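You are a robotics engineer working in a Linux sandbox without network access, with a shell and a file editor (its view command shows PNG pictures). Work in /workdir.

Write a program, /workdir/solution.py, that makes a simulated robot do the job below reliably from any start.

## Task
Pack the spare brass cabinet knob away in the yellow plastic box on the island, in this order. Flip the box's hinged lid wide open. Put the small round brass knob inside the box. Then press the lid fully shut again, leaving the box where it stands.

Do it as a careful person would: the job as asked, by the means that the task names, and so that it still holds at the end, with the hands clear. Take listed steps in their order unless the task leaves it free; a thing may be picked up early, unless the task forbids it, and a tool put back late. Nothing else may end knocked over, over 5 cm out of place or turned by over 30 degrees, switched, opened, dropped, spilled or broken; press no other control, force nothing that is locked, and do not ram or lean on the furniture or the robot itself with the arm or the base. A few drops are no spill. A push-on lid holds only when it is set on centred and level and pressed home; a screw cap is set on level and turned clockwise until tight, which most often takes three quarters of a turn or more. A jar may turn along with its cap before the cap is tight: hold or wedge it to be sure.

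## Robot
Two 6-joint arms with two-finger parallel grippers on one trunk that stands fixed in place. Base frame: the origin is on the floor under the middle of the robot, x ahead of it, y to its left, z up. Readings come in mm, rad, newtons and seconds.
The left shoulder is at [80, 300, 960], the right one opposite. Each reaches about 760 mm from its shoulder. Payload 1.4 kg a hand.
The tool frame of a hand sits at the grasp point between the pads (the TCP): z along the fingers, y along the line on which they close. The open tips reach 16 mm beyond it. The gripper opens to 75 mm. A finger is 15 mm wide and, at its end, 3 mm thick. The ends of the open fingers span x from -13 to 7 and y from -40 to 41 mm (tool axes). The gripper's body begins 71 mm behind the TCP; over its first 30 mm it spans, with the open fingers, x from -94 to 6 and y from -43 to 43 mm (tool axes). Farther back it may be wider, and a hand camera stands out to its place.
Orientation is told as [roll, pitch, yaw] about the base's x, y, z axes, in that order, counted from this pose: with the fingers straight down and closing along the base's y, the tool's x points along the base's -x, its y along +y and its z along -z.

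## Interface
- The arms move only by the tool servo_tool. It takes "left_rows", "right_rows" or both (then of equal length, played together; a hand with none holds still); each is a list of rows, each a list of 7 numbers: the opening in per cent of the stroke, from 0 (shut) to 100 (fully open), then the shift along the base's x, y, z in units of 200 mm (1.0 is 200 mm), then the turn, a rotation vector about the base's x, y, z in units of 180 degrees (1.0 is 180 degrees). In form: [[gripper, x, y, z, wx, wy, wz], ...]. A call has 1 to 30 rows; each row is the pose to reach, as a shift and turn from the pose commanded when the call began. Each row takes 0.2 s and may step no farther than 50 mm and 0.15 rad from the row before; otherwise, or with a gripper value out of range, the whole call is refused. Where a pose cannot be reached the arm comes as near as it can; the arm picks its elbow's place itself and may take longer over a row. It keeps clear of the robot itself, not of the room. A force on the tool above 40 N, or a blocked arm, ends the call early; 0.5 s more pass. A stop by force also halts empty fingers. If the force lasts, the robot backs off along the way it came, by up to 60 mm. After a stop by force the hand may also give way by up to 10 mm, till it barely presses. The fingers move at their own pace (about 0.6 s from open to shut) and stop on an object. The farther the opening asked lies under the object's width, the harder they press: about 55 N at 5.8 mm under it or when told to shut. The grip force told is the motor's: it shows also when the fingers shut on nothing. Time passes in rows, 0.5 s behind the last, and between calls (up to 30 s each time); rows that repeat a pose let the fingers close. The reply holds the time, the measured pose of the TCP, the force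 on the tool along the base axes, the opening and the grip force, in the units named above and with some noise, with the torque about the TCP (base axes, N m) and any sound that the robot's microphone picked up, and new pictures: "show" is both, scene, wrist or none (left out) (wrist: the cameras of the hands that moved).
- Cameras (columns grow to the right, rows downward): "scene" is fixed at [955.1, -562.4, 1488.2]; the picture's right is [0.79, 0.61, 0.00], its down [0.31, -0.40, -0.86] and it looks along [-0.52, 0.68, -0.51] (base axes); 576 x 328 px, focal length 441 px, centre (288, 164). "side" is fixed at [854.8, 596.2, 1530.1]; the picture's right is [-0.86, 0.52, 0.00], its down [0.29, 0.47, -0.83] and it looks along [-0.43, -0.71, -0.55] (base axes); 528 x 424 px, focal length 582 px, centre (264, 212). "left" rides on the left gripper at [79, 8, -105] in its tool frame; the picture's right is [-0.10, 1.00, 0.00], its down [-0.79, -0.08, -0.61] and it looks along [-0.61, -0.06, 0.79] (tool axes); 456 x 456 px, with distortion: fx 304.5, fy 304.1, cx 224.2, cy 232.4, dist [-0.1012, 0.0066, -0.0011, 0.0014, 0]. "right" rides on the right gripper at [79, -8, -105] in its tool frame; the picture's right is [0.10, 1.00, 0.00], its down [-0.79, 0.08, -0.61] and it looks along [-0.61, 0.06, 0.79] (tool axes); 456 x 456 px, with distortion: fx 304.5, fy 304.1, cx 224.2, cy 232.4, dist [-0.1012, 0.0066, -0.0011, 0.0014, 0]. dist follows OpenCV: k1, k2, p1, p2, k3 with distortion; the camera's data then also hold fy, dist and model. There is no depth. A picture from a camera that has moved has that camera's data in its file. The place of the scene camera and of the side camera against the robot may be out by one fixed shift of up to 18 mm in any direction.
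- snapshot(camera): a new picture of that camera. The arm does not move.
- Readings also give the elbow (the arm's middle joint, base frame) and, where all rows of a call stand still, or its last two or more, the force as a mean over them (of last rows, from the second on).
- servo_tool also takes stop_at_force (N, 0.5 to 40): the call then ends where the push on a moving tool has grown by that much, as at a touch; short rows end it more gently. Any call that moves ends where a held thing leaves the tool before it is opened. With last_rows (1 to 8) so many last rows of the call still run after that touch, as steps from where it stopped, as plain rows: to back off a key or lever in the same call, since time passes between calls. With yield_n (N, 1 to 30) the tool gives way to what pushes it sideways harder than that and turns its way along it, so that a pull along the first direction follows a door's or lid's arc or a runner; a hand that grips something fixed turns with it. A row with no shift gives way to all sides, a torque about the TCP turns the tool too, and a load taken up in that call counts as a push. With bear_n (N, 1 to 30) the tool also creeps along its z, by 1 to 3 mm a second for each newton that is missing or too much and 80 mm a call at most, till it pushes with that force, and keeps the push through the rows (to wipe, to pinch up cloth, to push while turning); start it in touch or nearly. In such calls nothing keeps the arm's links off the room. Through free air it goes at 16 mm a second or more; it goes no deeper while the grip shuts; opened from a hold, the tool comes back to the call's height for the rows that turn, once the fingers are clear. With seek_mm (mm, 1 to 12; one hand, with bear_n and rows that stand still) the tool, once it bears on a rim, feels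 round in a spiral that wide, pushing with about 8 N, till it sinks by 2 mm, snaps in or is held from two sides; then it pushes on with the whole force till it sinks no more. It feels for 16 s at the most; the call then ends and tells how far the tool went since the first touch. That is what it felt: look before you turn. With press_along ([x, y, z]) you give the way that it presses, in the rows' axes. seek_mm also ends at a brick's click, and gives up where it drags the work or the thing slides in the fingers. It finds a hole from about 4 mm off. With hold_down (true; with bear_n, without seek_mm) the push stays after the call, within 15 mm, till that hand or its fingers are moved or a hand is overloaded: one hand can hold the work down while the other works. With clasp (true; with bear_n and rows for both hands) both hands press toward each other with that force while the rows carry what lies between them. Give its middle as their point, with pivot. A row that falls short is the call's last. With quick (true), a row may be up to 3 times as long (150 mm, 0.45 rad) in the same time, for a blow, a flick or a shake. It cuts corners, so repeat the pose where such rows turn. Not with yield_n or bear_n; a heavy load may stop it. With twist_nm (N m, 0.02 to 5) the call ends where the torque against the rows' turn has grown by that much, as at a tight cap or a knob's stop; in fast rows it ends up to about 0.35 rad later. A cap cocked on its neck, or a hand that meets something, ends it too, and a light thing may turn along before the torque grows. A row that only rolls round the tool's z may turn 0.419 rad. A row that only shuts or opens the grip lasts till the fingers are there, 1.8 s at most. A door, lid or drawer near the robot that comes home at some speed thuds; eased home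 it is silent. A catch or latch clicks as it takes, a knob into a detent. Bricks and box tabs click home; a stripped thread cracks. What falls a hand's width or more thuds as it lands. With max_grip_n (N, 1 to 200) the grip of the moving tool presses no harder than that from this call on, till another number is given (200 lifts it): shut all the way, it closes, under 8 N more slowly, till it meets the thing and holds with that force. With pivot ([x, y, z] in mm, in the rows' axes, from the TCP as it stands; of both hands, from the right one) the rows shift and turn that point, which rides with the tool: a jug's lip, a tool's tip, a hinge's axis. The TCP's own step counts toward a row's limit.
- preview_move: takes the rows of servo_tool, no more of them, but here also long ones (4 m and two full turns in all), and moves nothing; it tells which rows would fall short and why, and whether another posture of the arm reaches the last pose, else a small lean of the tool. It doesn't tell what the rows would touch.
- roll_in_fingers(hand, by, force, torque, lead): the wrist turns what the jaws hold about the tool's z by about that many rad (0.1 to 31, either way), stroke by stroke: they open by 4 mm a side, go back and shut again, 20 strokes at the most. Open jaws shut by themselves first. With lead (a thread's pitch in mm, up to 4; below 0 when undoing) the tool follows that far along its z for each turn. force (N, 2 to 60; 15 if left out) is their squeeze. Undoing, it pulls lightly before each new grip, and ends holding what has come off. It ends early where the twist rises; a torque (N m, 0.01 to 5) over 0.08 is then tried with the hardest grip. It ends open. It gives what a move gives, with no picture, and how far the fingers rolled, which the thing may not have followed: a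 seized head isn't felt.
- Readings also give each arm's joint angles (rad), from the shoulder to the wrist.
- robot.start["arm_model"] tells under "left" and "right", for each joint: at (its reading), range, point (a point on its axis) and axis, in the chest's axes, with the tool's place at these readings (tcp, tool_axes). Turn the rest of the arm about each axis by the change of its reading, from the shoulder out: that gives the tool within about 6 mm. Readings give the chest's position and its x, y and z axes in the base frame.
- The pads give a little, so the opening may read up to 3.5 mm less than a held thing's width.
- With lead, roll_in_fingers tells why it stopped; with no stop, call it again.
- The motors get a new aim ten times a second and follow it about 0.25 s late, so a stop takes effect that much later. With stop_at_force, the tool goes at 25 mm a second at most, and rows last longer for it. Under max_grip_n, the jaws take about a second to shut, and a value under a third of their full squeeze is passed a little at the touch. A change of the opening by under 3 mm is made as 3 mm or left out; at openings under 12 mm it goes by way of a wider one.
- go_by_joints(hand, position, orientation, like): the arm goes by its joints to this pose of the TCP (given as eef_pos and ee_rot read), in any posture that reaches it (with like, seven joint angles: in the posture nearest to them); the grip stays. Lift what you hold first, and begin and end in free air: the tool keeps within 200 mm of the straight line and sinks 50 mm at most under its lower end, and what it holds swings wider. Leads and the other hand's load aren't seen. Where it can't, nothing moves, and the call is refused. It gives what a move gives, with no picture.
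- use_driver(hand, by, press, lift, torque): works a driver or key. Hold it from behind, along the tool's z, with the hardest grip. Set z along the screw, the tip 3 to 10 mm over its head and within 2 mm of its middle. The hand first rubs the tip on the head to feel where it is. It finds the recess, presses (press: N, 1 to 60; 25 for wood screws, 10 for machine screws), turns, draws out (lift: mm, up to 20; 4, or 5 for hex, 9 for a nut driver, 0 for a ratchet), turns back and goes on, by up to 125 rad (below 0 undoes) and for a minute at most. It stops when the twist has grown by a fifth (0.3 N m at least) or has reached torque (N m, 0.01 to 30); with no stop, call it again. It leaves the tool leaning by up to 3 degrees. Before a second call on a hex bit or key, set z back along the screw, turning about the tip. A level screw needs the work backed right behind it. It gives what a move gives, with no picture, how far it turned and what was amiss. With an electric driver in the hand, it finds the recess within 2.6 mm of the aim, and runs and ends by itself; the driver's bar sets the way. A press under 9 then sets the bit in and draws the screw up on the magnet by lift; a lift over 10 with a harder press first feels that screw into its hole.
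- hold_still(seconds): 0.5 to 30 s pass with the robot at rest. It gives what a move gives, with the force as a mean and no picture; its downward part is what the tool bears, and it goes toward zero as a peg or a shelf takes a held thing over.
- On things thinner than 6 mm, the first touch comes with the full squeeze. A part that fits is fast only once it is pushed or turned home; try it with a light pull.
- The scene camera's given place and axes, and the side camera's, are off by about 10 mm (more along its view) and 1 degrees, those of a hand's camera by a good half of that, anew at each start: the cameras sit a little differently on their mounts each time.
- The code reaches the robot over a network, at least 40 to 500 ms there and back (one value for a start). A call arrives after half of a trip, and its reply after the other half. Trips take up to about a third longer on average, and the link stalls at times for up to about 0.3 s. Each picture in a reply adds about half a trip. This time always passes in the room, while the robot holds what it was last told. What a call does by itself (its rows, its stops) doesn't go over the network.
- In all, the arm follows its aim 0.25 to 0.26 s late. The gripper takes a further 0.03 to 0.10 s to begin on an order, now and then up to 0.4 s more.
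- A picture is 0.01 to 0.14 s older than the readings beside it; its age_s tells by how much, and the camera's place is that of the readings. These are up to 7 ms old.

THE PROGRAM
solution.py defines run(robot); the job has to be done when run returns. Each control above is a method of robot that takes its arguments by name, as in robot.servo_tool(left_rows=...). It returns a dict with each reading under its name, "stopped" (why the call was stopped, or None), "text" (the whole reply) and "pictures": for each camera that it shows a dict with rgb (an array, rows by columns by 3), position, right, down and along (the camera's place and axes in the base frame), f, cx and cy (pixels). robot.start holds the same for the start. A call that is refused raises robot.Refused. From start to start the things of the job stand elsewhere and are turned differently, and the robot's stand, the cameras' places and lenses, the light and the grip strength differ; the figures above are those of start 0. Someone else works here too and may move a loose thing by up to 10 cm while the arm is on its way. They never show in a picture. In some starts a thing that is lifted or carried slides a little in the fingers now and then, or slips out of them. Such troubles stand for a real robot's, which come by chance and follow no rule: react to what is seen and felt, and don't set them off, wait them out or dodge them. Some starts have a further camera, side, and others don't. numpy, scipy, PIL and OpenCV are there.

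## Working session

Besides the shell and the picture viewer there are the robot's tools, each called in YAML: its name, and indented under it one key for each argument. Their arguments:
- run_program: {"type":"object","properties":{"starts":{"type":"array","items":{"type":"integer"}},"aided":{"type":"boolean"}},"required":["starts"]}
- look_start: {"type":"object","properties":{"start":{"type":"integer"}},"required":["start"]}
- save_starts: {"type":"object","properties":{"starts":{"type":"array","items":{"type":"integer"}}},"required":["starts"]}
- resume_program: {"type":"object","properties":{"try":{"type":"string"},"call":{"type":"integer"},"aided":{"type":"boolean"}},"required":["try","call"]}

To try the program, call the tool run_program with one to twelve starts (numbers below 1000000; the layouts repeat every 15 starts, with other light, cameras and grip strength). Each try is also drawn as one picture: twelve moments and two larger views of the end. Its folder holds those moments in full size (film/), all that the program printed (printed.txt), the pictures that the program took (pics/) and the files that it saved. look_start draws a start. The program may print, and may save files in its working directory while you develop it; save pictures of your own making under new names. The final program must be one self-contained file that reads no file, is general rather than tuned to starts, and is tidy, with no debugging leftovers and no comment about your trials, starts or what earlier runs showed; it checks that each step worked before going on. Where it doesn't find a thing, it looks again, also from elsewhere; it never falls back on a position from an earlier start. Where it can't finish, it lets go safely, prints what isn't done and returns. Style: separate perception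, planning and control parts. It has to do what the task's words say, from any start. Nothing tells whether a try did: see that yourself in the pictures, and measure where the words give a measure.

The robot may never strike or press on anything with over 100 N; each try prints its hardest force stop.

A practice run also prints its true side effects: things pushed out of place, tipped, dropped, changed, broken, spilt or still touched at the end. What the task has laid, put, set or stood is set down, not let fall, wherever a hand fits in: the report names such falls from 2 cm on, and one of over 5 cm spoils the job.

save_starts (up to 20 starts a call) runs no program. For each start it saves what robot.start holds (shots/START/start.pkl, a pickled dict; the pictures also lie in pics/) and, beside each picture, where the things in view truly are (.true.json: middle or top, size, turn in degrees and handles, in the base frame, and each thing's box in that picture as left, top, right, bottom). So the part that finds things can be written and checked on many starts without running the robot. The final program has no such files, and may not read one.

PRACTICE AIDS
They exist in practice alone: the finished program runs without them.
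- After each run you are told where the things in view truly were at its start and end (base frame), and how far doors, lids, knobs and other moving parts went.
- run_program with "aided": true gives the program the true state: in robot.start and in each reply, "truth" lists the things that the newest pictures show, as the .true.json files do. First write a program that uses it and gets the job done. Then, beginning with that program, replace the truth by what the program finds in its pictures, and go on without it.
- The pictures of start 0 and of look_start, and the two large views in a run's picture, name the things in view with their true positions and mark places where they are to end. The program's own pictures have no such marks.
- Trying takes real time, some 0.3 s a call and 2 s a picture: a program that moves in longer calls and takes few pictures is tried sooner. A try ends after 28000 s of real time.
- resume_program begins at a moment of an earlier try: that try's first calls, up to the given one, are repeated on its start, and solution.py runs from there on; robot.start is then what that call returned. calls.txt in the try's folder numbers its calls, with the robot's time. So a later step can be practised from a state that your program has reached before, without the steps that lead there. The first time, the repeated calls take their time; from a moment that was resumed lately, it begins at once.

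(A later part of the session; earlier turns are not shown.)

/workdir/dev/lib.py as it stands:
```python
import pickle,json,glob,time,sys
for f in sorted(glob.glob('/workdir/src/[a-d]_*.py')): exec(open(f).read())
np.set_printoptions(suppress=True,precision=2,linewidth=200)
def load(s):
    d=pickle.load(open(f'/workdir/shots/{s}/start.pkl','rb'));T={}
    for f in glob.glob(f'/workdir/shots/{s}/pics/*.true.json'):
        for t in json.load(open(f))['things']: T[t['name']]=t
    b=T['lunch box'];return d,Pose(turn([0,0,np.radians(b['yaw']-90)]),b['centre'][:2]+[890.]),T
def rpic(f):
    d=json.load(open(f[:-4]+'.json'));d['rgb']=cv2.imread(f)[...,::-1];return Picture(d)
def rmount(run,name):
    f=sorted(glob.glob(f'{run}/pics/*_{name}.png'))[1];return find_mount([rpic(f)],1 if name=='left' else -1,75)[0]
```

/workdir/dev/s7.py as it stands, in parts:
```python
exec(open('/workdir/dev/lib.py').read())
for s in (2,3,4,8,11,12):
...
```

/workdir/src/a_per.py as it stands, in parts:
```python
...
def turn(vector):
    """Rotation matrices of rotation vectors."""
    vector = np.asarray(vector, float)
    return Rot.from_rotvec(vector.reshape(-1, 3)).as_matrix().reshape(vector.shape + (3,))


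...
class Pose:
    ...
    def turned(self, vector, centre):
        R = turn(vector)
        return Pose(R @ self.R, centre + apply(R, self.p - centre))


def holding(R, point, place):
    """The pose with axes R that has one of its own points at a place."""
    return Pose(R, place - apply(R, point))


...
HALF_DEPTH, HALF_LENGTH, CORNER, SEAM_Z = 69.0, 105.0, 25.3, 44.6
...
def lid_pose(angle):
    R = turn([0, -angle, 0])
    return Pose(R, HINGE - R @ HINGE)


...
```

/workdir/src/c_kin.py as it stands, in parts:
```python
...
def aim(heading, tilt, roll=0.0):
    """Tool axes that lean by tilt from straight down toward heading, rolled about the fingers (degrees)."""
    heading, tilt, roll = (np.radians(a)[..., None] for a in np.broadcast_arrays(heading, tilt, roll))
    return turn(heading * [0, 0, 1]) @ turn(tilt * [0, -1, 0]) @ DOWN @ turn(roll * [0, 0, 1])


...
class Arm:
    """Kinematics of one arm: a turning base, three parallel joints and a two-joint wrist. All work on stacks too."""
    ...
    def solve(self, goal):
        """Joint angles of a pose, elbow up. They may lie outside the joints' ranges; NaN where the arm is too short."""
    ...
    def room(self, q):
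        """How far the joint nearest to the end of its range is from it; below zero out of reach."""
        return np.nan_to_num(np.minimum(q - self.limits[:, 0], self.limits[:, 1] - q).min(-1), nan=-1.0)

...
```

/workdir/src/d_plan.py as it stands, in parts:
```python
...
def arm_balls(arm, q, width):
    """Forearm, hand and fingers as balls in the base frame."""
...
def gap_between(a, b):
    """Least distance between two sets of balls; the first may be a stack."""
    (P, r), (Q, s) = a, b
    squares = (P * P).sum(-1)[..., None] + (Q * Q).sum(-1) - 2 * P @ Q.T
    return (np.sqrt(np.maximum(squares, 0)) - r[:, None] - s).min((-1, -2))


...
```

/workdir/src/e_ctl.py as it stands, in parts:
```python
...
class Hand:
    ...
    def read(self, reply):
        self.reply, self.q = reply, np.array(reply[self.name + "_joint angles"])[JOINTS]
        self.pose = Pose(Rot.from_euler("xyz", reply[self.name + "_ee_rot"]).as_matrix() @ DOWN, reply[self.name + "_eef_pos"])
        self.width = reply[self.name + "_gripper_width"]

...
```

run_program:
  starts: [1,10,13]
  aided: true

```text
start 1: the program ran to its end; ended at 219 s after 166 calls; force stops 0; side effects: lunch box lid is still touched; picture: runs/033_start1/film.png
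truly, at the start (base frame, mm): lunch box lid middle [487.0, 127.0, 957.0], turned to -0.0 degrees (shut 0.0, open 105.0); brass cabinet knob middle [563.0, -275.0, 903.0], turned 121.0 degrees; lunch box middle [489.0, 128.0, 911.0], turned -68.0 degrees; shelf edge with loose banding middle [710.0, 350.0, 899.0], turned 90.0 degrees; undrilled drawer front middle [740.0, -320.0, 899.0], turned 88.0 degrees
truly, at the end (base frame, mm): lunch box lid middle [489.0, 129.0, 957.0], turned to -0.0 degrees (shut 0.0, open 105.0); brass cabinet knob middle [563.0, -275.0, 903.0], turned 121.0 degrees; lunch box middle [492.0, 130.0, 912.0], turned -68.0 degrees; patched filler panel middle [740.0, 30.0, 899.0], turned 92.0 degrees; shelf edge with loose banding middle [710.0, 350.0, 899.0], turned 90.0 degrees
truly, parts that move: lunch box lid turns from 0 (shut) to 105 (open) degrees: -0 at the start, -0 to -0 on the way, -0 at the end
view right sup 0.78 206 sd [0.3 0.2 0.2] moved [ 0.5  5.9 -3.4] [ 0.8 -0.9  0.2] ang 0.0
near right sup 0.86 133 sd [0.3 0.2 0.4] moved [-2.3 -0.5  1.6] [ 0.   0.9 -0.4] ang 0.0
at [8.6 0.7 1. ]
pre [-1.   0.1 -0.4]  box 489,128,911 -68 t0 lid -0.0
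pinch 69.1 49.7 [-1.3  0.  -0.1]  box 489,129,912 -69 t0 lid 0.0
bview left sup 0.78 132 sd [0.9 0.2 0.7] moved [ 4.2  0.5 -9.8] [-1.4 -1.1 -1.6] ang 0.0
45 30 room 0.75 gap 46 sup 0.90 [-5.4 -3.1 -0.6] 2.6/11.3 1.6/11.2 0.8/11.3 end [-2.7 -3.2 -3.6]  box 488,131,912 -68 t0 lid -0.0 69.1
60 30 room 0.76 gap 52 sup 0.69 [-4.6 -2.1 -0.7] 2.4/11.2 1.9/11.8 0.5/11.1 end [-2.1 -2.1 -3.2]  box 488,132,912 -68 t0 lid -0.0 69.1
75 30 room 0.63 gap 59 sup 0.72 [-2.7 -2.5 -0.7] 2.4/11.2 1.6/11.3 0.6/11.3 end [-0.4 -3.  -2.9]  box 493,126,912 -69 t0 lid 0.0 69.1
90 30 room 0.43 gap 60 sup 0.72 [-2.4  1.1 -1.7] 2.5/12.2 1.6/12.3 0.6/12.3 end [-0.4  0.5 -3.5]  box 493,127,912 -69 t0 lid 0.0 69.1
45 22 room 0.67 gap 35 sup 0.87 [-6.3 -2.1 -0.2] 2.4/11.2 1.2/11.1 0.1/10.9 end [-3.8 -3.  -2.2]  box 492,128,912 -69 t0 lid 0.0 69.1
60 22 room 0.61 gap 42 sup 0.80 [-5.  -2.4  0. ] 2.0/10.7 1.2/10.9 0.2/10.7 end [-2.9 -2.9 -2.1]  box 492,129,912 -69 t0 lid -0.0 69.1
75 22 room 0.51 gap 47 sup 0.76 [-3.1 -3.3 -0.9] 2.1/10.9 1.1/10.8 0.4/11.2 end [-0.8 -4.4 -2.6]  box 492,129,912 -69 t0 lid -0.0 69.1
90 22 room 0.35 gap 52 sup 0.78 [-1.8  0.3 -1.9] 2.1/12.5 1.2/12.6 0.2/12.6 end [ 0.8 -0.6 -3.9]  box 492,129,912 -69 t0 lid -0.0 69.1
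60 38 room 0.87 gap 63 sup 0.64 [-3.  -1.7 -0.7] 3.7/10.8 2.7/10.8 1.8/10.8 end [ 28.3   7.  -40.1]  box 491,130,912 -68 t0 lid -0.0 69.1
60 16 room 0.49 gap 39 sup 0.83 [-5.5 -3.2  1.5] 1.8/10.3 0.8/10.4 -0.0/10.7 end [-2.4 -4.4 -2.3]  box 491,131,912 -68 t0 lid 0.0 69.1

start 10: the program ran to its end; ended at 229 s after 166 calls; force stops 0; side effects: lunch box lid is still touched; picture: runs/033_start10/film.png
truly, at the start (base frame, mm): lunch box lid middle [518.0, 81.0, 957.0], turned to -0.0 degrees (shut 0.0, open 105.0); brass cabinet knob middle [486.0, -77.0, 903.0], turned -112.0 degrees; lunch box middle [520.0, 82.0, 911.0], turned -65.0 degrees; shelf edge with loose banding middle [710.0, 350.0, 899.0], turned 90.0 degrees; undrilled drawer front middle [740.0, -320.0, 899.0], turned 88.0 degrees
truly, at the end (base frame, mm): lunch box lid middle [521.0, 82.0, 957.0], turned to -0.0 degrees (shut 0.0, open 105.0); brass cabinet knob middle [486.0, -77.0, 903.0], turned -112.0 degrees; lunch box middle [523.0, 83.0, 912.0], turned -65.0 degrees; patched filler panel middle [740.0, 30.0, 899.0], turned 92.0 degrees; shelf edge with loose banding middle [710.0, 350.0, 899.0], turned 90.0 degrees; cabinet bar pull middle [880.0, 50.0, 896.0], turned 90.0 degrees
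truly, parts that move: lunch box lid turns from 0 (shut) to 105 (open) degrees: -0 at the start, -0 to -0 on the way, -0 at the end
view right sup 0.80 181 sd [0.5 0.2 0.2] moved [ 0.8  6.  -8.7] [ 0.9 -1.5  0.1] ang 0.0
near right sup 0.92 140 sd [0.4 0.2 0.5] moved [-3.6  1.7  0.8] [ 0.4  0.3 -0.6] ang 0.0
at [ 6.7 -1.9  2.8]
pre [ 0.1 -0.2 -1.8]  box 520,82,911 -65 t0 lid -0.0
pinch 69.2 52.1 [-1.2 -0.7 -1.2]  box 521,83,912 -65 t0 lid 0.0
bview left sup 0.75 130 sd [1.  0.2 0.8] moved [-9.6 -3.   1.4] [-0.1  0.1  2.1] ang 0.0
45 30 room 0.55 gap 45 sup 0.80 [-5.1 -2.4 -1. ] 2.4/11.1 1.5/11.1 0.7/11.3 end [-1.9 -2.  -4.6]  box 520,85,912 -65 t0 lid -0.0 69.2
60 30 room 0.82 gap 51 sup 0.56 [-4.6 -1.7 -0.1] 2.4/11.0 1.6/11.3 0.7/11.1 end [-1.8 -1.5 -3.2]  box 521,84,912 -65 t0 lid -0.0 69.2
75 30 room 0.76 gap 56 sup 0.69 [-3.4 -1.2 -0.2] 2.5/11.1 1.4/11.0 0.4/10.9 end [-1.5 -1.7 -2.7]  box 522,83,912 -65 t0 lid 0.0 69.2
90 30 room 0.58 gap 61 sup 0.73 [-3.2 -1.2  0.4] 2.0/10.6 0.9/10.6 0.1/11.0 end [-0.7 -2.6 -2.6]  box 522,83,912 -65 t0 lid -0.0 69.2
45 22 room 0.52 gap 28 sup 0.86 [-6.8 -3.2  0.1] 1.1/9.1 0.4/9.4 -0.6/9.5 end [-3.4 -3.7 -4.3]  box 522,83,912 -65 t0 lid -0.0 69.2
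60 22 room 0.67 gap 39 sup 0.77 [-4.8 -2.5 -0.5] 1.9/10.4 1.0/10.2 0.3/10.9 end [-1.6 -4.  -3.1]  box 523,83,912 -65 t0 lid -0.0 69.2
75 22 room 0.60 gap 45 sup 0.71 [-4.1 -1.7 -0.6] 2.0/10.9 1.0/10.8 0.1/10.8 end [-1.1 -2.5 -2.8]  box 523,83,912 -65 t0 lid -0.0 69.2
90 22 room 0.44 gap 50 sup 0.73 [-3.2 -2.1  0.2] 1.7/10.5 0.9/10.9 0.0/10.9 end [-0.5 -3.  -2.5]  box 523,83,912 -65 t0 lid -0.0 69.2
60 38 room 0.82 gap 61 sup 0.59 [-3.  -1.5 -1.4] 3.4/10.7 2.3/10.7 1.4/10.7 end [ 31.6   4.5 -44.8]  box 523,84,912 -65 t0 lid 0.0 69.2
60 16 room 0.52 gap 34 sup 0.80 [-5.  -1.2  0.1] 1.5/9.8 0.7/10.2 -0.3/10.0 end [-1.9 -2.  -3.4]  box 523,84,912 -65 t0 lid 0.0 69.2

start 13: the program ran to its end; ended at 189 s after 125 calls; force stops 1, the hardest at 40 N; side effects: lunch box lid is still touched; picture: runs/033_start13/film.png
truly, at the start (base frame, mm): lunch box lid middle [589.0, 83.0, 957.0], turned to -0.0 degrees (shut 0.0, open 105.0); brass cabinet knob middle [652.0, -89.0, 903.0], turned -84.0 degrees; lunch box middle [591.0, 82.0, 911.0], turned -117.0 degrees; shelf edge with loose banding middle [810.0, 350.0, 899.0], turned 90.0 degrees; undrilled drawer front middle [840.0, -320.0, 899.0], turned 88.0 degrees
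truly, at the end (base frame, mm): lunch box lid middle [586.0, 81.0, 957.0], turned to 0.0 degrees (shut 0.0, open 105.0); brass cabinet knob middle [652.0, -89.0, 903.0], turned -84.0 degrees; lunch box middle [589.0, 80.0, 912.0], turned -118.0 degrees; patched filler panel middle [840.0, 30.0, 899.0], turned 92.0 degrees; shelf edge with loose banding middle [810.0, 350.0, 899.0], turned 90.0 degrees
truly, parts that move: lunch box lid turns from 0 (shut) to 105 (open) degrees: -0 at the start, -0 to -0 on the way, 0 at the end
view left sup 0.92 261 sd [0.2 0.1 0.1] moved [-3.  -1.8 -0.4] [-1.4  0.1 -1. ] ang 0.0
near left sup 0.95 155 sd [0.3 0.2 0.3] moved [0.2 1.3 0.2] [ 0.   0.7 -0.2] ang 0.0
at [ 9.8  2.1 -2.8]
pre [-2.1 -0.9 -1.1]  box 591,82,912 -117 t0 lid -0.0
pinch 69.1 46.2 [-1.8 -0.  -0.8]  box 592,83,912 -118 t0 lid 0.0
bview right sup 0.77 135 sd [0.9 0.3 0.7] moved [  2.9 -10.9  14.6] [-1.7  1.2 -0.5] ang 0.0
45 30 room 0.21 gap 44 sup 0.72 [-3.9  6.8 -8.6] end [  1.7  21.8 -44.1]  box 583,70,912 -121 t0 lid -0.0 69.1
60 30 room 0.50 gap 42 sup 0.55 [-3.3  6.7 -8.7] end [  1.6  17.  -43. ]  box 580,64,912 -121 t0 lid -0.0 69.1
75 30 room 0.77 gap 55 sup 0.65 [-1.7  2.  -9.4] end [  5.2   5.9 -43.6]  box 579,61,912 -121 t0 lid -0.0 69.1
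90 30 room 0.63 gap 60 sup 0.69 [-3.2 -0.6 -7.7] end [ -0.2  -2.3 -43.2]  box 581,63,912 -121 t0 lid 0.0 69.1
45 22 room 0.16 gap 35 sup 0.76 [-7.8  3.5 -3.7] 1.0/10.1 0.3/10.2 -0.8/10.2 end [ 28.8  12.5 -47. ]  box 591,80,912 -117 t0 lid 0.0 69.1
60 22 room 0.48 gap 42 sup 0.78 [-2.2  0.3 -2.1] 0.4/9.7 -0.4/9.8  the force on the tool passed its limit  end [ 30.6   1.6 -43.1]  box 591,80,912 -117 t0 lid 0.0 69.1
75 22 room 0.51 gap 39 sup 0.73 [-0.6  1.2 -2.7] 1.1/10.1 0.3/10.3 -0.7/10.3 end [ 33.6  -0.8 -43.9]  box 592,80,912 -118 t0 lid -0.0 69.1
90 22 room 0.29 gap 44 sup 0.77 [-0.9 -0.6 -2.8] end [  5.3  -5.7 -42.6]  box 587,73,912 -119 t0 lid -0.0 69.1
60 38 room 0.51 gap 58 sup 0.66 [  1.3   6.3 -14.3] end [  8.5  13.7 -43.7]  box 578,62,912 -122 t0 lid -0.0 69.1
60 16 room 0.37 gap 30 sup 0.80 [-4.   4.5 -2.6] 1.0/10.3 0.1/10.2 -0.5/10.6 end [-0.8  4.6 -6. ]  box 585,74,912 -119 t0 lid -0.0 69.1
```

```bash
cd /workdir; grep -h "room" runs/033_start10/printed.txt | head -3
```

```text
45 30 room 0.55 gap 45 sup 0.80 [-5.1 -2.4 -1. ] 2.4/11.1 1.5/11.1 0.7/11.3 end [-1.9 -2.  -4.6]  box 520,85,912 -65 t0 lid -0.0 69.2
60 30 room 0.82 gap 51 sup 0.56 [-4.6 -1.7 -0.1] 2.4/11.0 1.6/11.3 0.7/11.1 end [-1.8 -1.5 -3.2]  box 521,84,912 -65 t0 lid -0.0 69.2
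75 30 room 0.76 gap 56 sup 0.69 [-3.4 -1.2 -0.2] 2.5/11.1 1.4/11.0 0.4/10.9 end [-1.5 -1.7 -2.7]  box 522,83,912 -65 t0 lid 0.0 69.2
```

```bash
cd /workdir; cat > dev/s8.py <<'E'
exec(open('/workdir/dev/lib.py').read())
def pinch(tilt,twist,th=0,follow=1):
    T=holding(turn([np.radians(twist),0,0])@aim(180,tilt,0),np.array([-6.5,0,16]),np.array([69.5,0,43-35*abs(np.sin(np.radians(twist)))]))
    L=lid_pose(np.radians(th));lip=np.array([72,0,50.])
    return (L@T).turned([0,np.radians(th*(1-follow)),0],L@lip)
def hook(side,phi,alpha,lean,roll):
    n=np.array([np.cos(np.radians(phi)),side*np.sin(np.radians(phi)),0])
    seat=np.array([HALF_DEPTH-CORNER,side*(HALF_LENGTH-CORNER),SEAM_Z])+n*CORNER
    return holding(turn(n*np.radians(lean))@aim(180+side*phi,alpha,roll),np.array([0,0,16.]),seat)
for s in range(15):
    d,box,T=load(s);arms={n:Arm(d,n) for n in('left','right')}
    for n,o in (('left','right'),('right','left')):
        A,B=arms[n],arms[o];c=[]
        for tw in (0,4,-4,8,-8,12,-12,16,-16):
            for t in (42,48,54,60):
                r=min(A.room(A.solve(box@pinch(t,tw))),A.room(A.solve(box@pinch(t,tw,25,0.5))))
                if r>0.06: c.append((abs(tw),abs(t-48),tw,t,r))
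        if not c: continue
        *_,tw,t,r=min(c);bl=arm_balls(A,A.solve(box@pinch(t,tw)),70);out=[]
        for lean in (0,10,20):
            h=[]
            for side in (1,-1):
                for phi in range(45,91,15):
                    for al in (18,22,26,30,34):
                        for ro in (90,-90):
                            for sg in (1,-1):
                                q=B.solve(box@hook(side,phi,al,sg*lean,ro));rr=B.room(q)
                                if rr>0.08:
                                    g=gap_between(arm_balls(B,q,0),bl)
                                    if g>25: h.append((abs(al-23)+0.03*abs(phi-65)-5*min(rr,.3),side,phi,al,ro,round(rr,2),round(g)))
            out.append(str(min(h)[1:]) if h else '-')
            if h and min(h)[3]<=26: break
        print(s,n,'tw',tw,'t',t,'%.2f'%r,*[x.replace('np.float64','') for x in out])
E
python3 dev/s8.py
```

```text
0 left tw 0 t 48 0.41 (1, 75, 22, -90, (0.27), 32)
1 left tw 0 t 48 0.49 (1, 45, 22, 90, (0.39), 32)
1 right tw 0 t 48 0.43 (-1, 60, 22, -90, (0.73), 36)
2 left tw 0 t 54 0.08 - (1, 90, 26, -90, (0.3), 43)
3 left tw -12 t 48 0.15 - - -
4 left tw 0 t 48 0.09 (1, 90, 22, -90, (0.3), 41)
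5 right tw 0 t 48 0.57 (-1, 75, 22, 90, (0.63), 32)
6 left tw 0 t 48 0.38 (1, 90, 22, -90, (0.41), 41)
7 left tw 0 t 48 0.52 (1, 60, 22, 90, (0.27), 36)
8 right tw 12 t 48 0.14 - (-1, 90, 30, 90, (0.27), 28) (-1, 90, 30, 90, (0.63), 29)
9 left tw 12 t 48 0.13 - (1, 45, 22, 90, (0.22), 42)
9 right tw 0 t 48 0.69 (-1, 60, 22, -90, (0.44), 36)
10 left tw 0 t 48 0.29 (1, 45, 22, 90, (0.21), 32)
10 right tw 0 t 48 0.56 (-1, 60, 22, -90, (0.75), 36)
12 right tw 12 t 48 0.11 - - (-1, 90, 30, 90, (0.57), 29)
13 left tw 0 t 48 0.69 (1, 60, 22, 90, (0.52), 36)
14 left tw 4 t 48 0.13 - - -
14 right tw 0 t 60 0.66 (-1, 60, 22, -90, (0.39), 45)
```

```bash
cd /workdir; ls; ls src dev runs | head -120; wc -l src/*.py
```

```text
dev
pics
runs
shots
solution.py
src
start0
dev:
cm.py
col.py
crop.py
ctl.py
e1.py
e10.py
e11.py
e12.py
e13.py
e14.py
e15.py
e16.py
e17.py
e18.py
e19.py
e2.py
e20.py
e21.py
e22.py
e23.py
e24.py
e25.py
e26.py
e27.py
e28.py
e29.py
e3.py
e30.py
e4.py
e5.py
e6.py
e7.py
e8.py
e9.py
explib.py
fit2.py
fitshape.py
geo.py
kin.py
lib.py
m.png
m1.png
m2.png
m3.png
mk.sh
mont.py
per.py
reach.py
s1.py
s2.py
s3.py
s4.py
s5.py
s6.py
s7.py
s8.py
stiff.py
t1.py
t10.py
t2.py
t3.py
t4.py
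t5.py
t6.py
t7.py
t8.py
t9.py
tr.py
views.pkl
vis0.py
vt.py
xl.py
xl2.py
z.py

runs:
002_start1
003_start13
004_start13
005_start13
006_start13
007_start13
008_start13
009_start13
010_start6
011_start13
012_start13
013_start6
014_start6
015_start6
016_start6
017_start6
018_start6
019_start6
020_start6
021_start6
022_start6
023_start6
024_start6
025_start6
026_start4
026_start8
027_start4
027_start5
027_start6
028_start10
028_start4
028_start8
029_start10
029_start6
030_start10
030_start3
030_start6
031_start10
031_start13
031_start6
032_start1
032_start10
032_start13
  326 src/a_per.py
   72 src/c_kin.py
  192 src/d_plan.py
  106 src/e_ctl.py
  696 total
```

```bash
cd /workdir; cat src/a_per.py
```

```text
import cv2
import numpy as np
from scipy.ndimage import gaussian_filter, map_coordinates
from scipy.spatial.transform import Rotation as Rot


def unit(v):
    return v / np.maximum(np.linalg.norm(v, axis=-1, keepdims=True), 1e-12)


def turn(vector):
    """Rotation matrices of rotation vectors."""
    vector = np.asarray(vector, float)
    return Rot.from_rotvec(vector.reshape(-1, 3)).as_matrix().reshape(vector.shape + (3,))


def rotvec(R):
    return Rot.from_matrix(R).as_rotvec()


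def apply(R, v):
    return (R @ np.asarray(v, float)[..., None])[..., 0]


def norm(v):
    return np.linalg.norm(v, axis=-1)


class Pose:
    """A rigid placement, or a stack of them: points map as R @ x + p."""

    def __init__(self, R=np.eye(3), p=(0, 0, 0)):
        self.R, self.p = np.array(R, float), np.array(p, float)

    def __matmul__(self, other):
        if isinstance(other, Pose):
            return Pose(self.R @ other.R, apply(self.R, other.p) + self.p)
        points = np.asarray(other, float)
        return points @ np.swapaxes(self.R, -1, -2) + (self.p if points.ndim == 1 else self.p[..., None, :])

    def __getitem__(self, index):
        return Pose(self.R[index], self.p[index])

    def inv(self):
        R = np.swapaxes(self.R, -1, -2)
        return Pose(R, -apply(R, self.p))

    def shifted(self, d):
        return Pose(self.R, self.p + d)

    def turned(self, vector, centre):
        R = turn(vector)
        return Pose(R @ self.R, centre + apply(R, self.p - centre))


def holding(R, point, place):
    """The pose with axes R that has one of its own points at a place."""
    return Pose(R, place - apply(R, point))


# Box frame: origin under the middle, x toward the lip, y along the hinge, z up.
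HALF_DEPTH, HALF_LENGTH, CORNER, SEAM_Z = 69.0, 105.0, 25.3, 44.6
HINGE = np.array([-71.0, 0.0, 44.0])
BASE_PROFILE = [(0, 12), (2, 6.7), (6, 5.1), (43.5, 0)]
LID_PROFILE = [(45.5, 0), (68, 2.6), (70.8, 5), (72.6, 8), (74, 12), (75.1, 18)]


def ring(z, inset, n=9):
    r = max(CORNER - 0.15 * inset, 2)
    t = np.linspace(0, np.pi / 2, n)
    return np.vstack([np.c_[sx * (HALF_DEPTH - inset - r) + r * np.cos(t + k * np.pi / 2),
                            sy * (HALF_LENGTH - inset - r) + r * np.sin(t + k * np.pi / 2), np.full(n, z)]
                      for k, (sx, sy) in enumerate([(1, 1), (-1, 1), (-1, -1), (1, -1)])])


def resample(loop, step):
    """Evenly spaced points on a closed polygon, and the polygon's direction at each."""
    loop = np.vstack([loop, loop[:1]])
    s = np.r_[0, np.cumsum(np.linalg.norm(np.diff(loop, axis=0), axis=1))]
    t = np.arange(0, s[-1], step)
    k = np.searchsorted(s, t, side="right") - 1
    d = unit(loop[k + 1] - loop[k])
    return loop[k] + d * (t - s[k])[:, None], d


BASE = np.vstack([ring(*level) for level in BASE_PROFILE])
LID = np.vstack([ring(*level) for level in LID_PROFILE])
SEAM, SEAM_DIR = resample(ring(SEAM_Z, 0, 13), 3.5)


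def lid_pose(angle):
    R = turn([0, -angle, 0])
    return Pose(R, HINGE - R @ HINGE)


class Picture:
    """A picture with its lens, its place and the colour maps that the finders use."""

    def __init__(self, data):
        self.rgb = np.asarray(data["rgb"])
        axes = np.array([data["right"], data["down"], data["along"]], float).T
        self.place = Pose(Rot.from_matrix(axes).as_matrix(), data["position"])
        self.f = np.array([data["f"], data.get("fy", data["f"])], float)
        self.centre = np.array([data["cx"], data["cy"]], float) - 0.5
        self.dist = np.array(data.get("dist", np.zeros(5)), float)
        self.size = np.array(self.rgb.shape[1::-1])
        self.colour = cv2.GaussianBlur(self.rgb.astype(np.float32), (0, 0), 0.6)
        r, g, b = np.moveaxis(cv2.GaussianBlur(self.colour, (0, 0), 0.6) + 6, -1, 0)
        self.yellow = (g - b - 1.5 * np.maximum(r - g, 0) - 2 * np.maximum(g - r, 0)) / np.maximum(r, g)
        self.chroma = np.stack([np.log(r / g), np.log(b / g), np.log(g)], -1)
        self.light = np.log(self.colour[..., :2].mean(-1) + 8)
        self.hidden = np.zeros(self.rgb.shape[:2], np.uint8)

    def pixels(self, points):
        """Pixels of points given in the camera's frame."""
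        u = np.clip(points[..., :2] / np.maximum(points[..., 2:], 5), -20, 20)
        k1, k2, p1, p2 = self.dist[:4]
        x, y = u[..., 0], u[..., 1]
        r2 = np.minimum(x * x + y * y, 2.5)
        d = np.stack([2 * p1 * x * y + p2 * (r2 + 2 * x * x), p1 * (r2 + 2 * y * y) + 2 * p2 * x * y], -1)
        return (u * (1 + k1 * r2 + k2 * r2 * r2)[..., None] + d) * self.f + self.centre

    def rays(self, pixels):
        """Directions, with unit depth in the camera's frame, of pixels."""
        pixels = np.asarray(pixels, float)
        u = np.concatenate([(pixels - self.centre) / self.f, np.ones(pixels.shape[:-1] + (1,))], -1)
        for _ in range(6):
            u[..., :2] += (pixels - self.pixels(u * 100)) / self.f
        return u

    def sample(self, image, pixels):
        """Values of a map at pixels; NaN outside the picture and behind the gripper."""
        if image.ndim == 3:
            return np.stack([self.sample(image[..., k], pixels) for k in range(image.shape[2])], -1)
        at = [pixels[..., 1], pixels[..., 0]]
        values = map_coordinates(image, at, order=1, cval=np.nan)
        return np.where(map_coordinates(self.hidden, at, order=0) > 0, np.nan, values)

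    def fill(self, *outlines):
        mask = np.zeros(self.rgb.shape[:2], np.uint8)
        for outline in outlines:
            cv2.fillPoly(mask, [np.round(outline).astype(np.int32)], 1)
        return mask


def grow(mask, px):
    kernel = cv2.getStructuringElement(cv2.MORPH_ELLIPSE, (2 * abs(int(px)) + 1,) * 2)
    return (cv2.dilate if px > 0 else cv2.erode)(mask.astype(np.uint8), kernel) > 0


def likeness(pic, inside, outside):
    """For each pixel, the chance that its colour is one of those inside rather than outside."""
    shape = (32, 32, 8)
    cell = (pic.chroma - [-0.3, -2.4, 2.0]) / [1.0, 2.8, 3.7] * shape
    cell = np.clip(cell, 0, np.array(shape) - 1)
    index = np.ravel_multi_index(np.moveaxis(np.round(cell).astype(int), -1, 0), shape)
    a, b = (gaussian_filter(np.bincount(index[m], minlength=np.prod(shape)).reshape(shape) / max(m.sum(), 1), 0.9)
            for m in (inside, outside))
    return map_coordinates((a + 1e-7) / (a + b + 3e-7), np.moveaxis(cell, -1, 0), order=1)


def outline(pic, seen, body, spacing=4):
    """Points and directions, in the body's frame, along the outline of a convex body."""
    X = seen @ body
    body, X = body[X[:, 2] > 8], X[X[:, 2] > 8]
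    if len(X) < 4:
        return np.zeros((0, 3)), np.zeros((0, 3))
    hull = cv2.convexHull((1000 * X[:, :2] / X[:, 2:]).astype(np.float32), returnPoints=False)[:, 0]
    return resample(body[hull], spacing * max(np.median(X[:, 2]), 80) / pic.f[0])


def search_lines(pic, X, D, reach):
    """Pixel lines across the edges through points X with directions D (camera frame)."""
    p = pic.pixels(X)
    t = unit(pic.pixels(X + 0.5 * D) - p)
    normal = np.c_[t[:, 1], -t[:, 0]]
    steps = np.arange(-reach - 4, reach + 4.01, 0.5)
    return p[:, None] + normal[:, None] * steps[None, :, None], normal


def find_borders(pic, chance, X, D, reach):
    """Where the box's colour ends on each search line: pixels, and which lines have such a place."""
    lines, normal = search_lines(pic, X, D, reach)
    c = pic.sample(chance, lines)
    total = np.pad(np.cumsum(np.nan_to_num(c, nan=0.5), 1), ((0, 0), (1, 0)))
    step = (total[:, 8:-9] - total[:, :-17] - total[:, 17:] + total[:, 9:-8]) / 8
    at = (step - 0.2 * np.abs(np.linspace(-1, 1, step.shape[1]))).argmax(1)
    row = np.arange(len(X))
    near = pic.sample(pic.colour, lines[row[:, None], at[:, None] + np.arange(17)])
    inner, outer = near[:, 1:4].mean(1), near[:, -4:-1].mean(1)
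    d = (inner - outer)[:, None]
    share = np.clip(((near[:, 2:-2] - outer[:, None]) * d).sum(2) / ((d * d).sum(2) + 1e-6), 0, 1)
    found = lines[row, at + 8] + normal * (0.5 * share.sum(1) - 3.25)[:, None]
    return found, (step[row, at] > 0.5) & np.isfinite(found).all(1), np.isfinite(c[:, c.shape[1] // 2])


def find_dark_line(pic, chance, X, D, reach):
    """Where a thin dark line on the box crosses each search line."""
    lines, normal = search_lines(pic, X, D, reach)
    light, c = pic.sample(pic.light, lines), pic.sample(chance, lines)
    depth = np.minimum(light[:, 2:-14], light[:, 14:-2]) - light[:, 8:-8]
    depth = np.nan_to_num(depth * (np.minimum(c[:, :-16], c[:, 16:]) > 0.4))
    at = (depth * (1 - 0.4 * np.abs(np.linspace(-1, 1, depth.shape[1])))).argmax(1)
    row = np.arange(len(X))
    a, b, c = (light[row, at + k] for k in (7, 8, 9))
    found = lines[row, at + 8] + normal * np.clip(0.25 * (a - c) / np.maximum(a + c - 2 * b, 1e-6), -0.5, 0.5)[:, None]
    return found, (depth[row, at] > 0.05) & np.isfinite(found).all(1)


class Fit:
    def __init__(self, pose, angle, support, count, spread):
        self.pose, self.angle, self.support, self.count, self.spread = pose, angle, support, count, spread


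def box_edges(pic, seen, angle, reach):
    """Matches the box's outline and seam with the picture: model points, directions, on-lid flags and rays."""
    shut = abs(angle) < 0.01
    parts = [(Pose(), np.vstack([BASE, LID]))] if shut else [(Pose(), BASE), (lid_pose(angle), LID)]
    rims = [outline(pic, seen @ place, body) for place, body in parts]
    masks = [pic.fill(pic.pixels(seen @ place @ rim[0])) if len(rim[0]) else pic.fill() for (place, _), rim in zip(parts, rims)]
    whole, free = np.maximum.reduce(masks), pic.hidden == 0
    inside = grow(whole, -min(reach, 6) - 1) & (pic.yellow > (0.1 if reach > 6 else 0.0)) & free
    outside = grow(whole, reach + 40) & ~grow(whole, min(reach, 8) + 1) & (pic.yellow < 0.16) & free
    if inside.sum() < 30:
        return None
    chance = likeness(pic, inside, outside)
    matches, tried = [], 0
    for k, ((place, _), (P, D)) in enumerate(zip(parts, rims)):
        if not shut and len(P):
            keep = pic.sample(grow(masks[1 - k], 3).astype(float), pic.pixels(seen @ place @ P)) == 0
            P, D = P[keep], D[keep]
        if len(P):
            found, good, visible = find_borders(pic, chance, seen @ place @ P, D @ (seen @ place).R.T, reach)
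            matches.append((P[good], D[good], np.full(good.sum(), k == 1), found[good]))
            tried += visible.sum()
    if shut and np.linalg.norm(seen.p) / pic.f[0] < 1.5:
        X = seen @ SEAM
        facing = -(unit(X) * (np.cross(SEAM_DIR, [0, 0, 1]) @ seen.R.T)).sum(1) > 0.25
        if facing.any():
            found, good = find_dark_line(pic, chance, X[facing], SEAM_DIR[facing] @ seen.R.T, reach)
            good &= np.abs(SEAM[facing, 1]) > 40
            matches.append((SEAM[facing][good], SEAM_DIR[facing][good], np.zeros(good.sum(), bool), found[good]))
            tried += good.sum()
    if not matches:
        return None
    P, D, on_lid, found = (np.concatenate(part) for part in zip(*matches))
    return P, D, on_lid, pic.rays(found), tried


def fit_box(pic, guess, angle=0.0, shift=15.0, tilt=0.05, yaw=0.1, swing=0.0, reaches=(30, 18, 10, 6, 4, 3)):
    """Refines the box's pose (and, with swing, the lid's angle). shift, tilt, yaw, swing: how unsure the guess is."""
    sigma = np.array([shift, shift, shift, tilt, tilt, yaw, max(swing, 1e-6)])
    x, start, fit = np.zeros(7), pic.place.inv() @ guess, None

    def seen(x):
        return start @ Pose(turn(x[3:6]), x[:3])

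    def misses(x):
        lid = lid_pose(angle + x[6])
        X = seen(x) @ np.where(on_lid[:, None], lid @ P, P)
        plane = np.cross(X, np.where(on_lid[:, None], D @ lid.R.T, D) @ seen(x).R.T)
        return pic.f[0] * (plane * rays).sum(1) / np.linalg.norm(plane[:, :2], axis=1)

    for reach in reaches:
        edges = box_edges(pic, seen(x), angle + x[6], reach)
        if edges is None or len(edges[0]) < 12:
            return None
        P, D, on_lid, rays, tried = edges
        for scale in np.array([1, 0.6, 0.4, 0.25, 0.2]) * reach:
            r = misses(x)
            J = np.stack([(misses(x + 1e-3 * d) - r) / 1e-3 for d in np.diag(sigma)], 1)
            w = 0.5 / (1 + (r / scale) ** 2) ** 2 / max(scale, 0.8) ** 2
            H = J.T @ (J * w[:, None]) + np.eye(7)
            x -= sigma * np.linalg.solve(H, J.T @ (w * r) + x / sigma)
        count = int((np.abs(misses(x)) < 1.2).sum())
        fit = Fit(pic.place @ seen(x), angle + x[6], count / max(tried, 1), count, sigma * np.sqrt(np.diag(np.linalg.inv(H))))
    return fit


# Tool frame: the outline of a finger as (x, distance from its pad, z).
FINGER_EDGE = np.array([(6.5, 21.9, -45), (6.5, 9, -14.3), (6.5, 3, 16), (6.5, 1.1, 16), (-6.2, 0.1, 16), (-48, 1.9, -35)])


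def mount(side):
    """The hand camera's nominal place in the tool frame; side is +1 on the left hand, -1 on the right."""
    axes = np.array([[-0.097 * side, 0.995, 0], [-0.787, -0.077 * side, -0.612], [-0.609, -0.059 * side, 0.791]])
    return Pose(Rot.from_matrix(axes.T).as_matrix(), [79, 7.7 * side, -105])


def finger_edges(width):
    """Points and directions along the outlines of both fingers, in the tool frame."""
    P, D = resample(FINGER_EDGE, 1.0)
    n = int(np.linalg.norm(np.diff(FINGER_EDGE, axis=0), axis=1).sum())
    P, D = P[:n] + [0, width / 2, 0], D[:n]
    return np.vstack([P, P * [1, -1, 1]]), np.vstack([D, D * [1, -1, 1]])


def find_mount(pics, side, width):
    """The camera's true place in the tool frame, from the outline of the fingers in its pictures."""
    pic, (P, D), nominal = pics[0], finger_edges(width), mount(side)
    gx, gy = (np.concatenate([cv2.Sobel(np.log(p.colour + 12), cv2.CV_32F, *d) / 8 for p in pics], -1) for d in ((1, 0), (0, 1)))
    X, D = nominal.inv() @ P, D @ nominal.R
    normal = search_lines(pic, X, D, 0)[1]
    sector = np.round(np.arctan2(normal[:, 1], normal[:, 0]) % np.pi / (np.pi / 12)).astype(int) % 12
    edge = np.stack([np.minimum(np.abs(gx * np.cos(a) + gy * np.sin(a)), 0.2).mean(-1) for a in np.arange(12) * np.pi / 12])

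    def strength(maps, x):
        px = pic.pixels(X[None] + x[:, None, :3] + np.cross(x[:, None, 3:] / 300, X[None]))
        return map_coordinates(maps, [np.broadcast_to(sector, px.shape[:2]), px[..., 1], px[..., 0]], order=1).mean(1)

    best = np.zeros(6)
    for span, n, blur in ((18, 25, 1.5), (2.4, 9, 0.7), (0.6, 7, 0.5)):
        grid = np.stack(np.meshgrid(*[np.linspace(-span, span, n)] * 3), -1).reshape(-1, 3)
        maps = gaussian_filter(edge, (0, blur, blur))
        for trial in (np.c_[grid, 0 * grid], np.linspace(-8, 8, 33)[:, None] * np.eye(6)[5]):
            best = (best + trial)[strength(maps, best + trial).argmax()]
    return nominal @ Pose(turn(best[3:] / 300), best[:3]).inv(), strength(edge, best[None])[0] / edge.mean()


def gripper_mask(pic, camera, width):
    """The part of a hand camera's picture that its own gripper covers."""
    finger = FINGER_EDGE[:-1].tolist() + [(-48, 0, -35), (-94, 0, -62), (6.5, 0, -75), (6.5, 26, -75), (6.5, 26, -52)]
    finger = np.array(finger) + [0, width / 2, 0]
    mask = pic.fill(*(pic.pixels(camera.inv() @ (finger * [1, s, 1])) for s in (1, -1)))
    mask[int(pic.pixels(camera.inv() @ np.array([6.5, 0, -58]))[1]) - 15:] = 1
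    return grow(mask, 4).astype(np.uint8)
```

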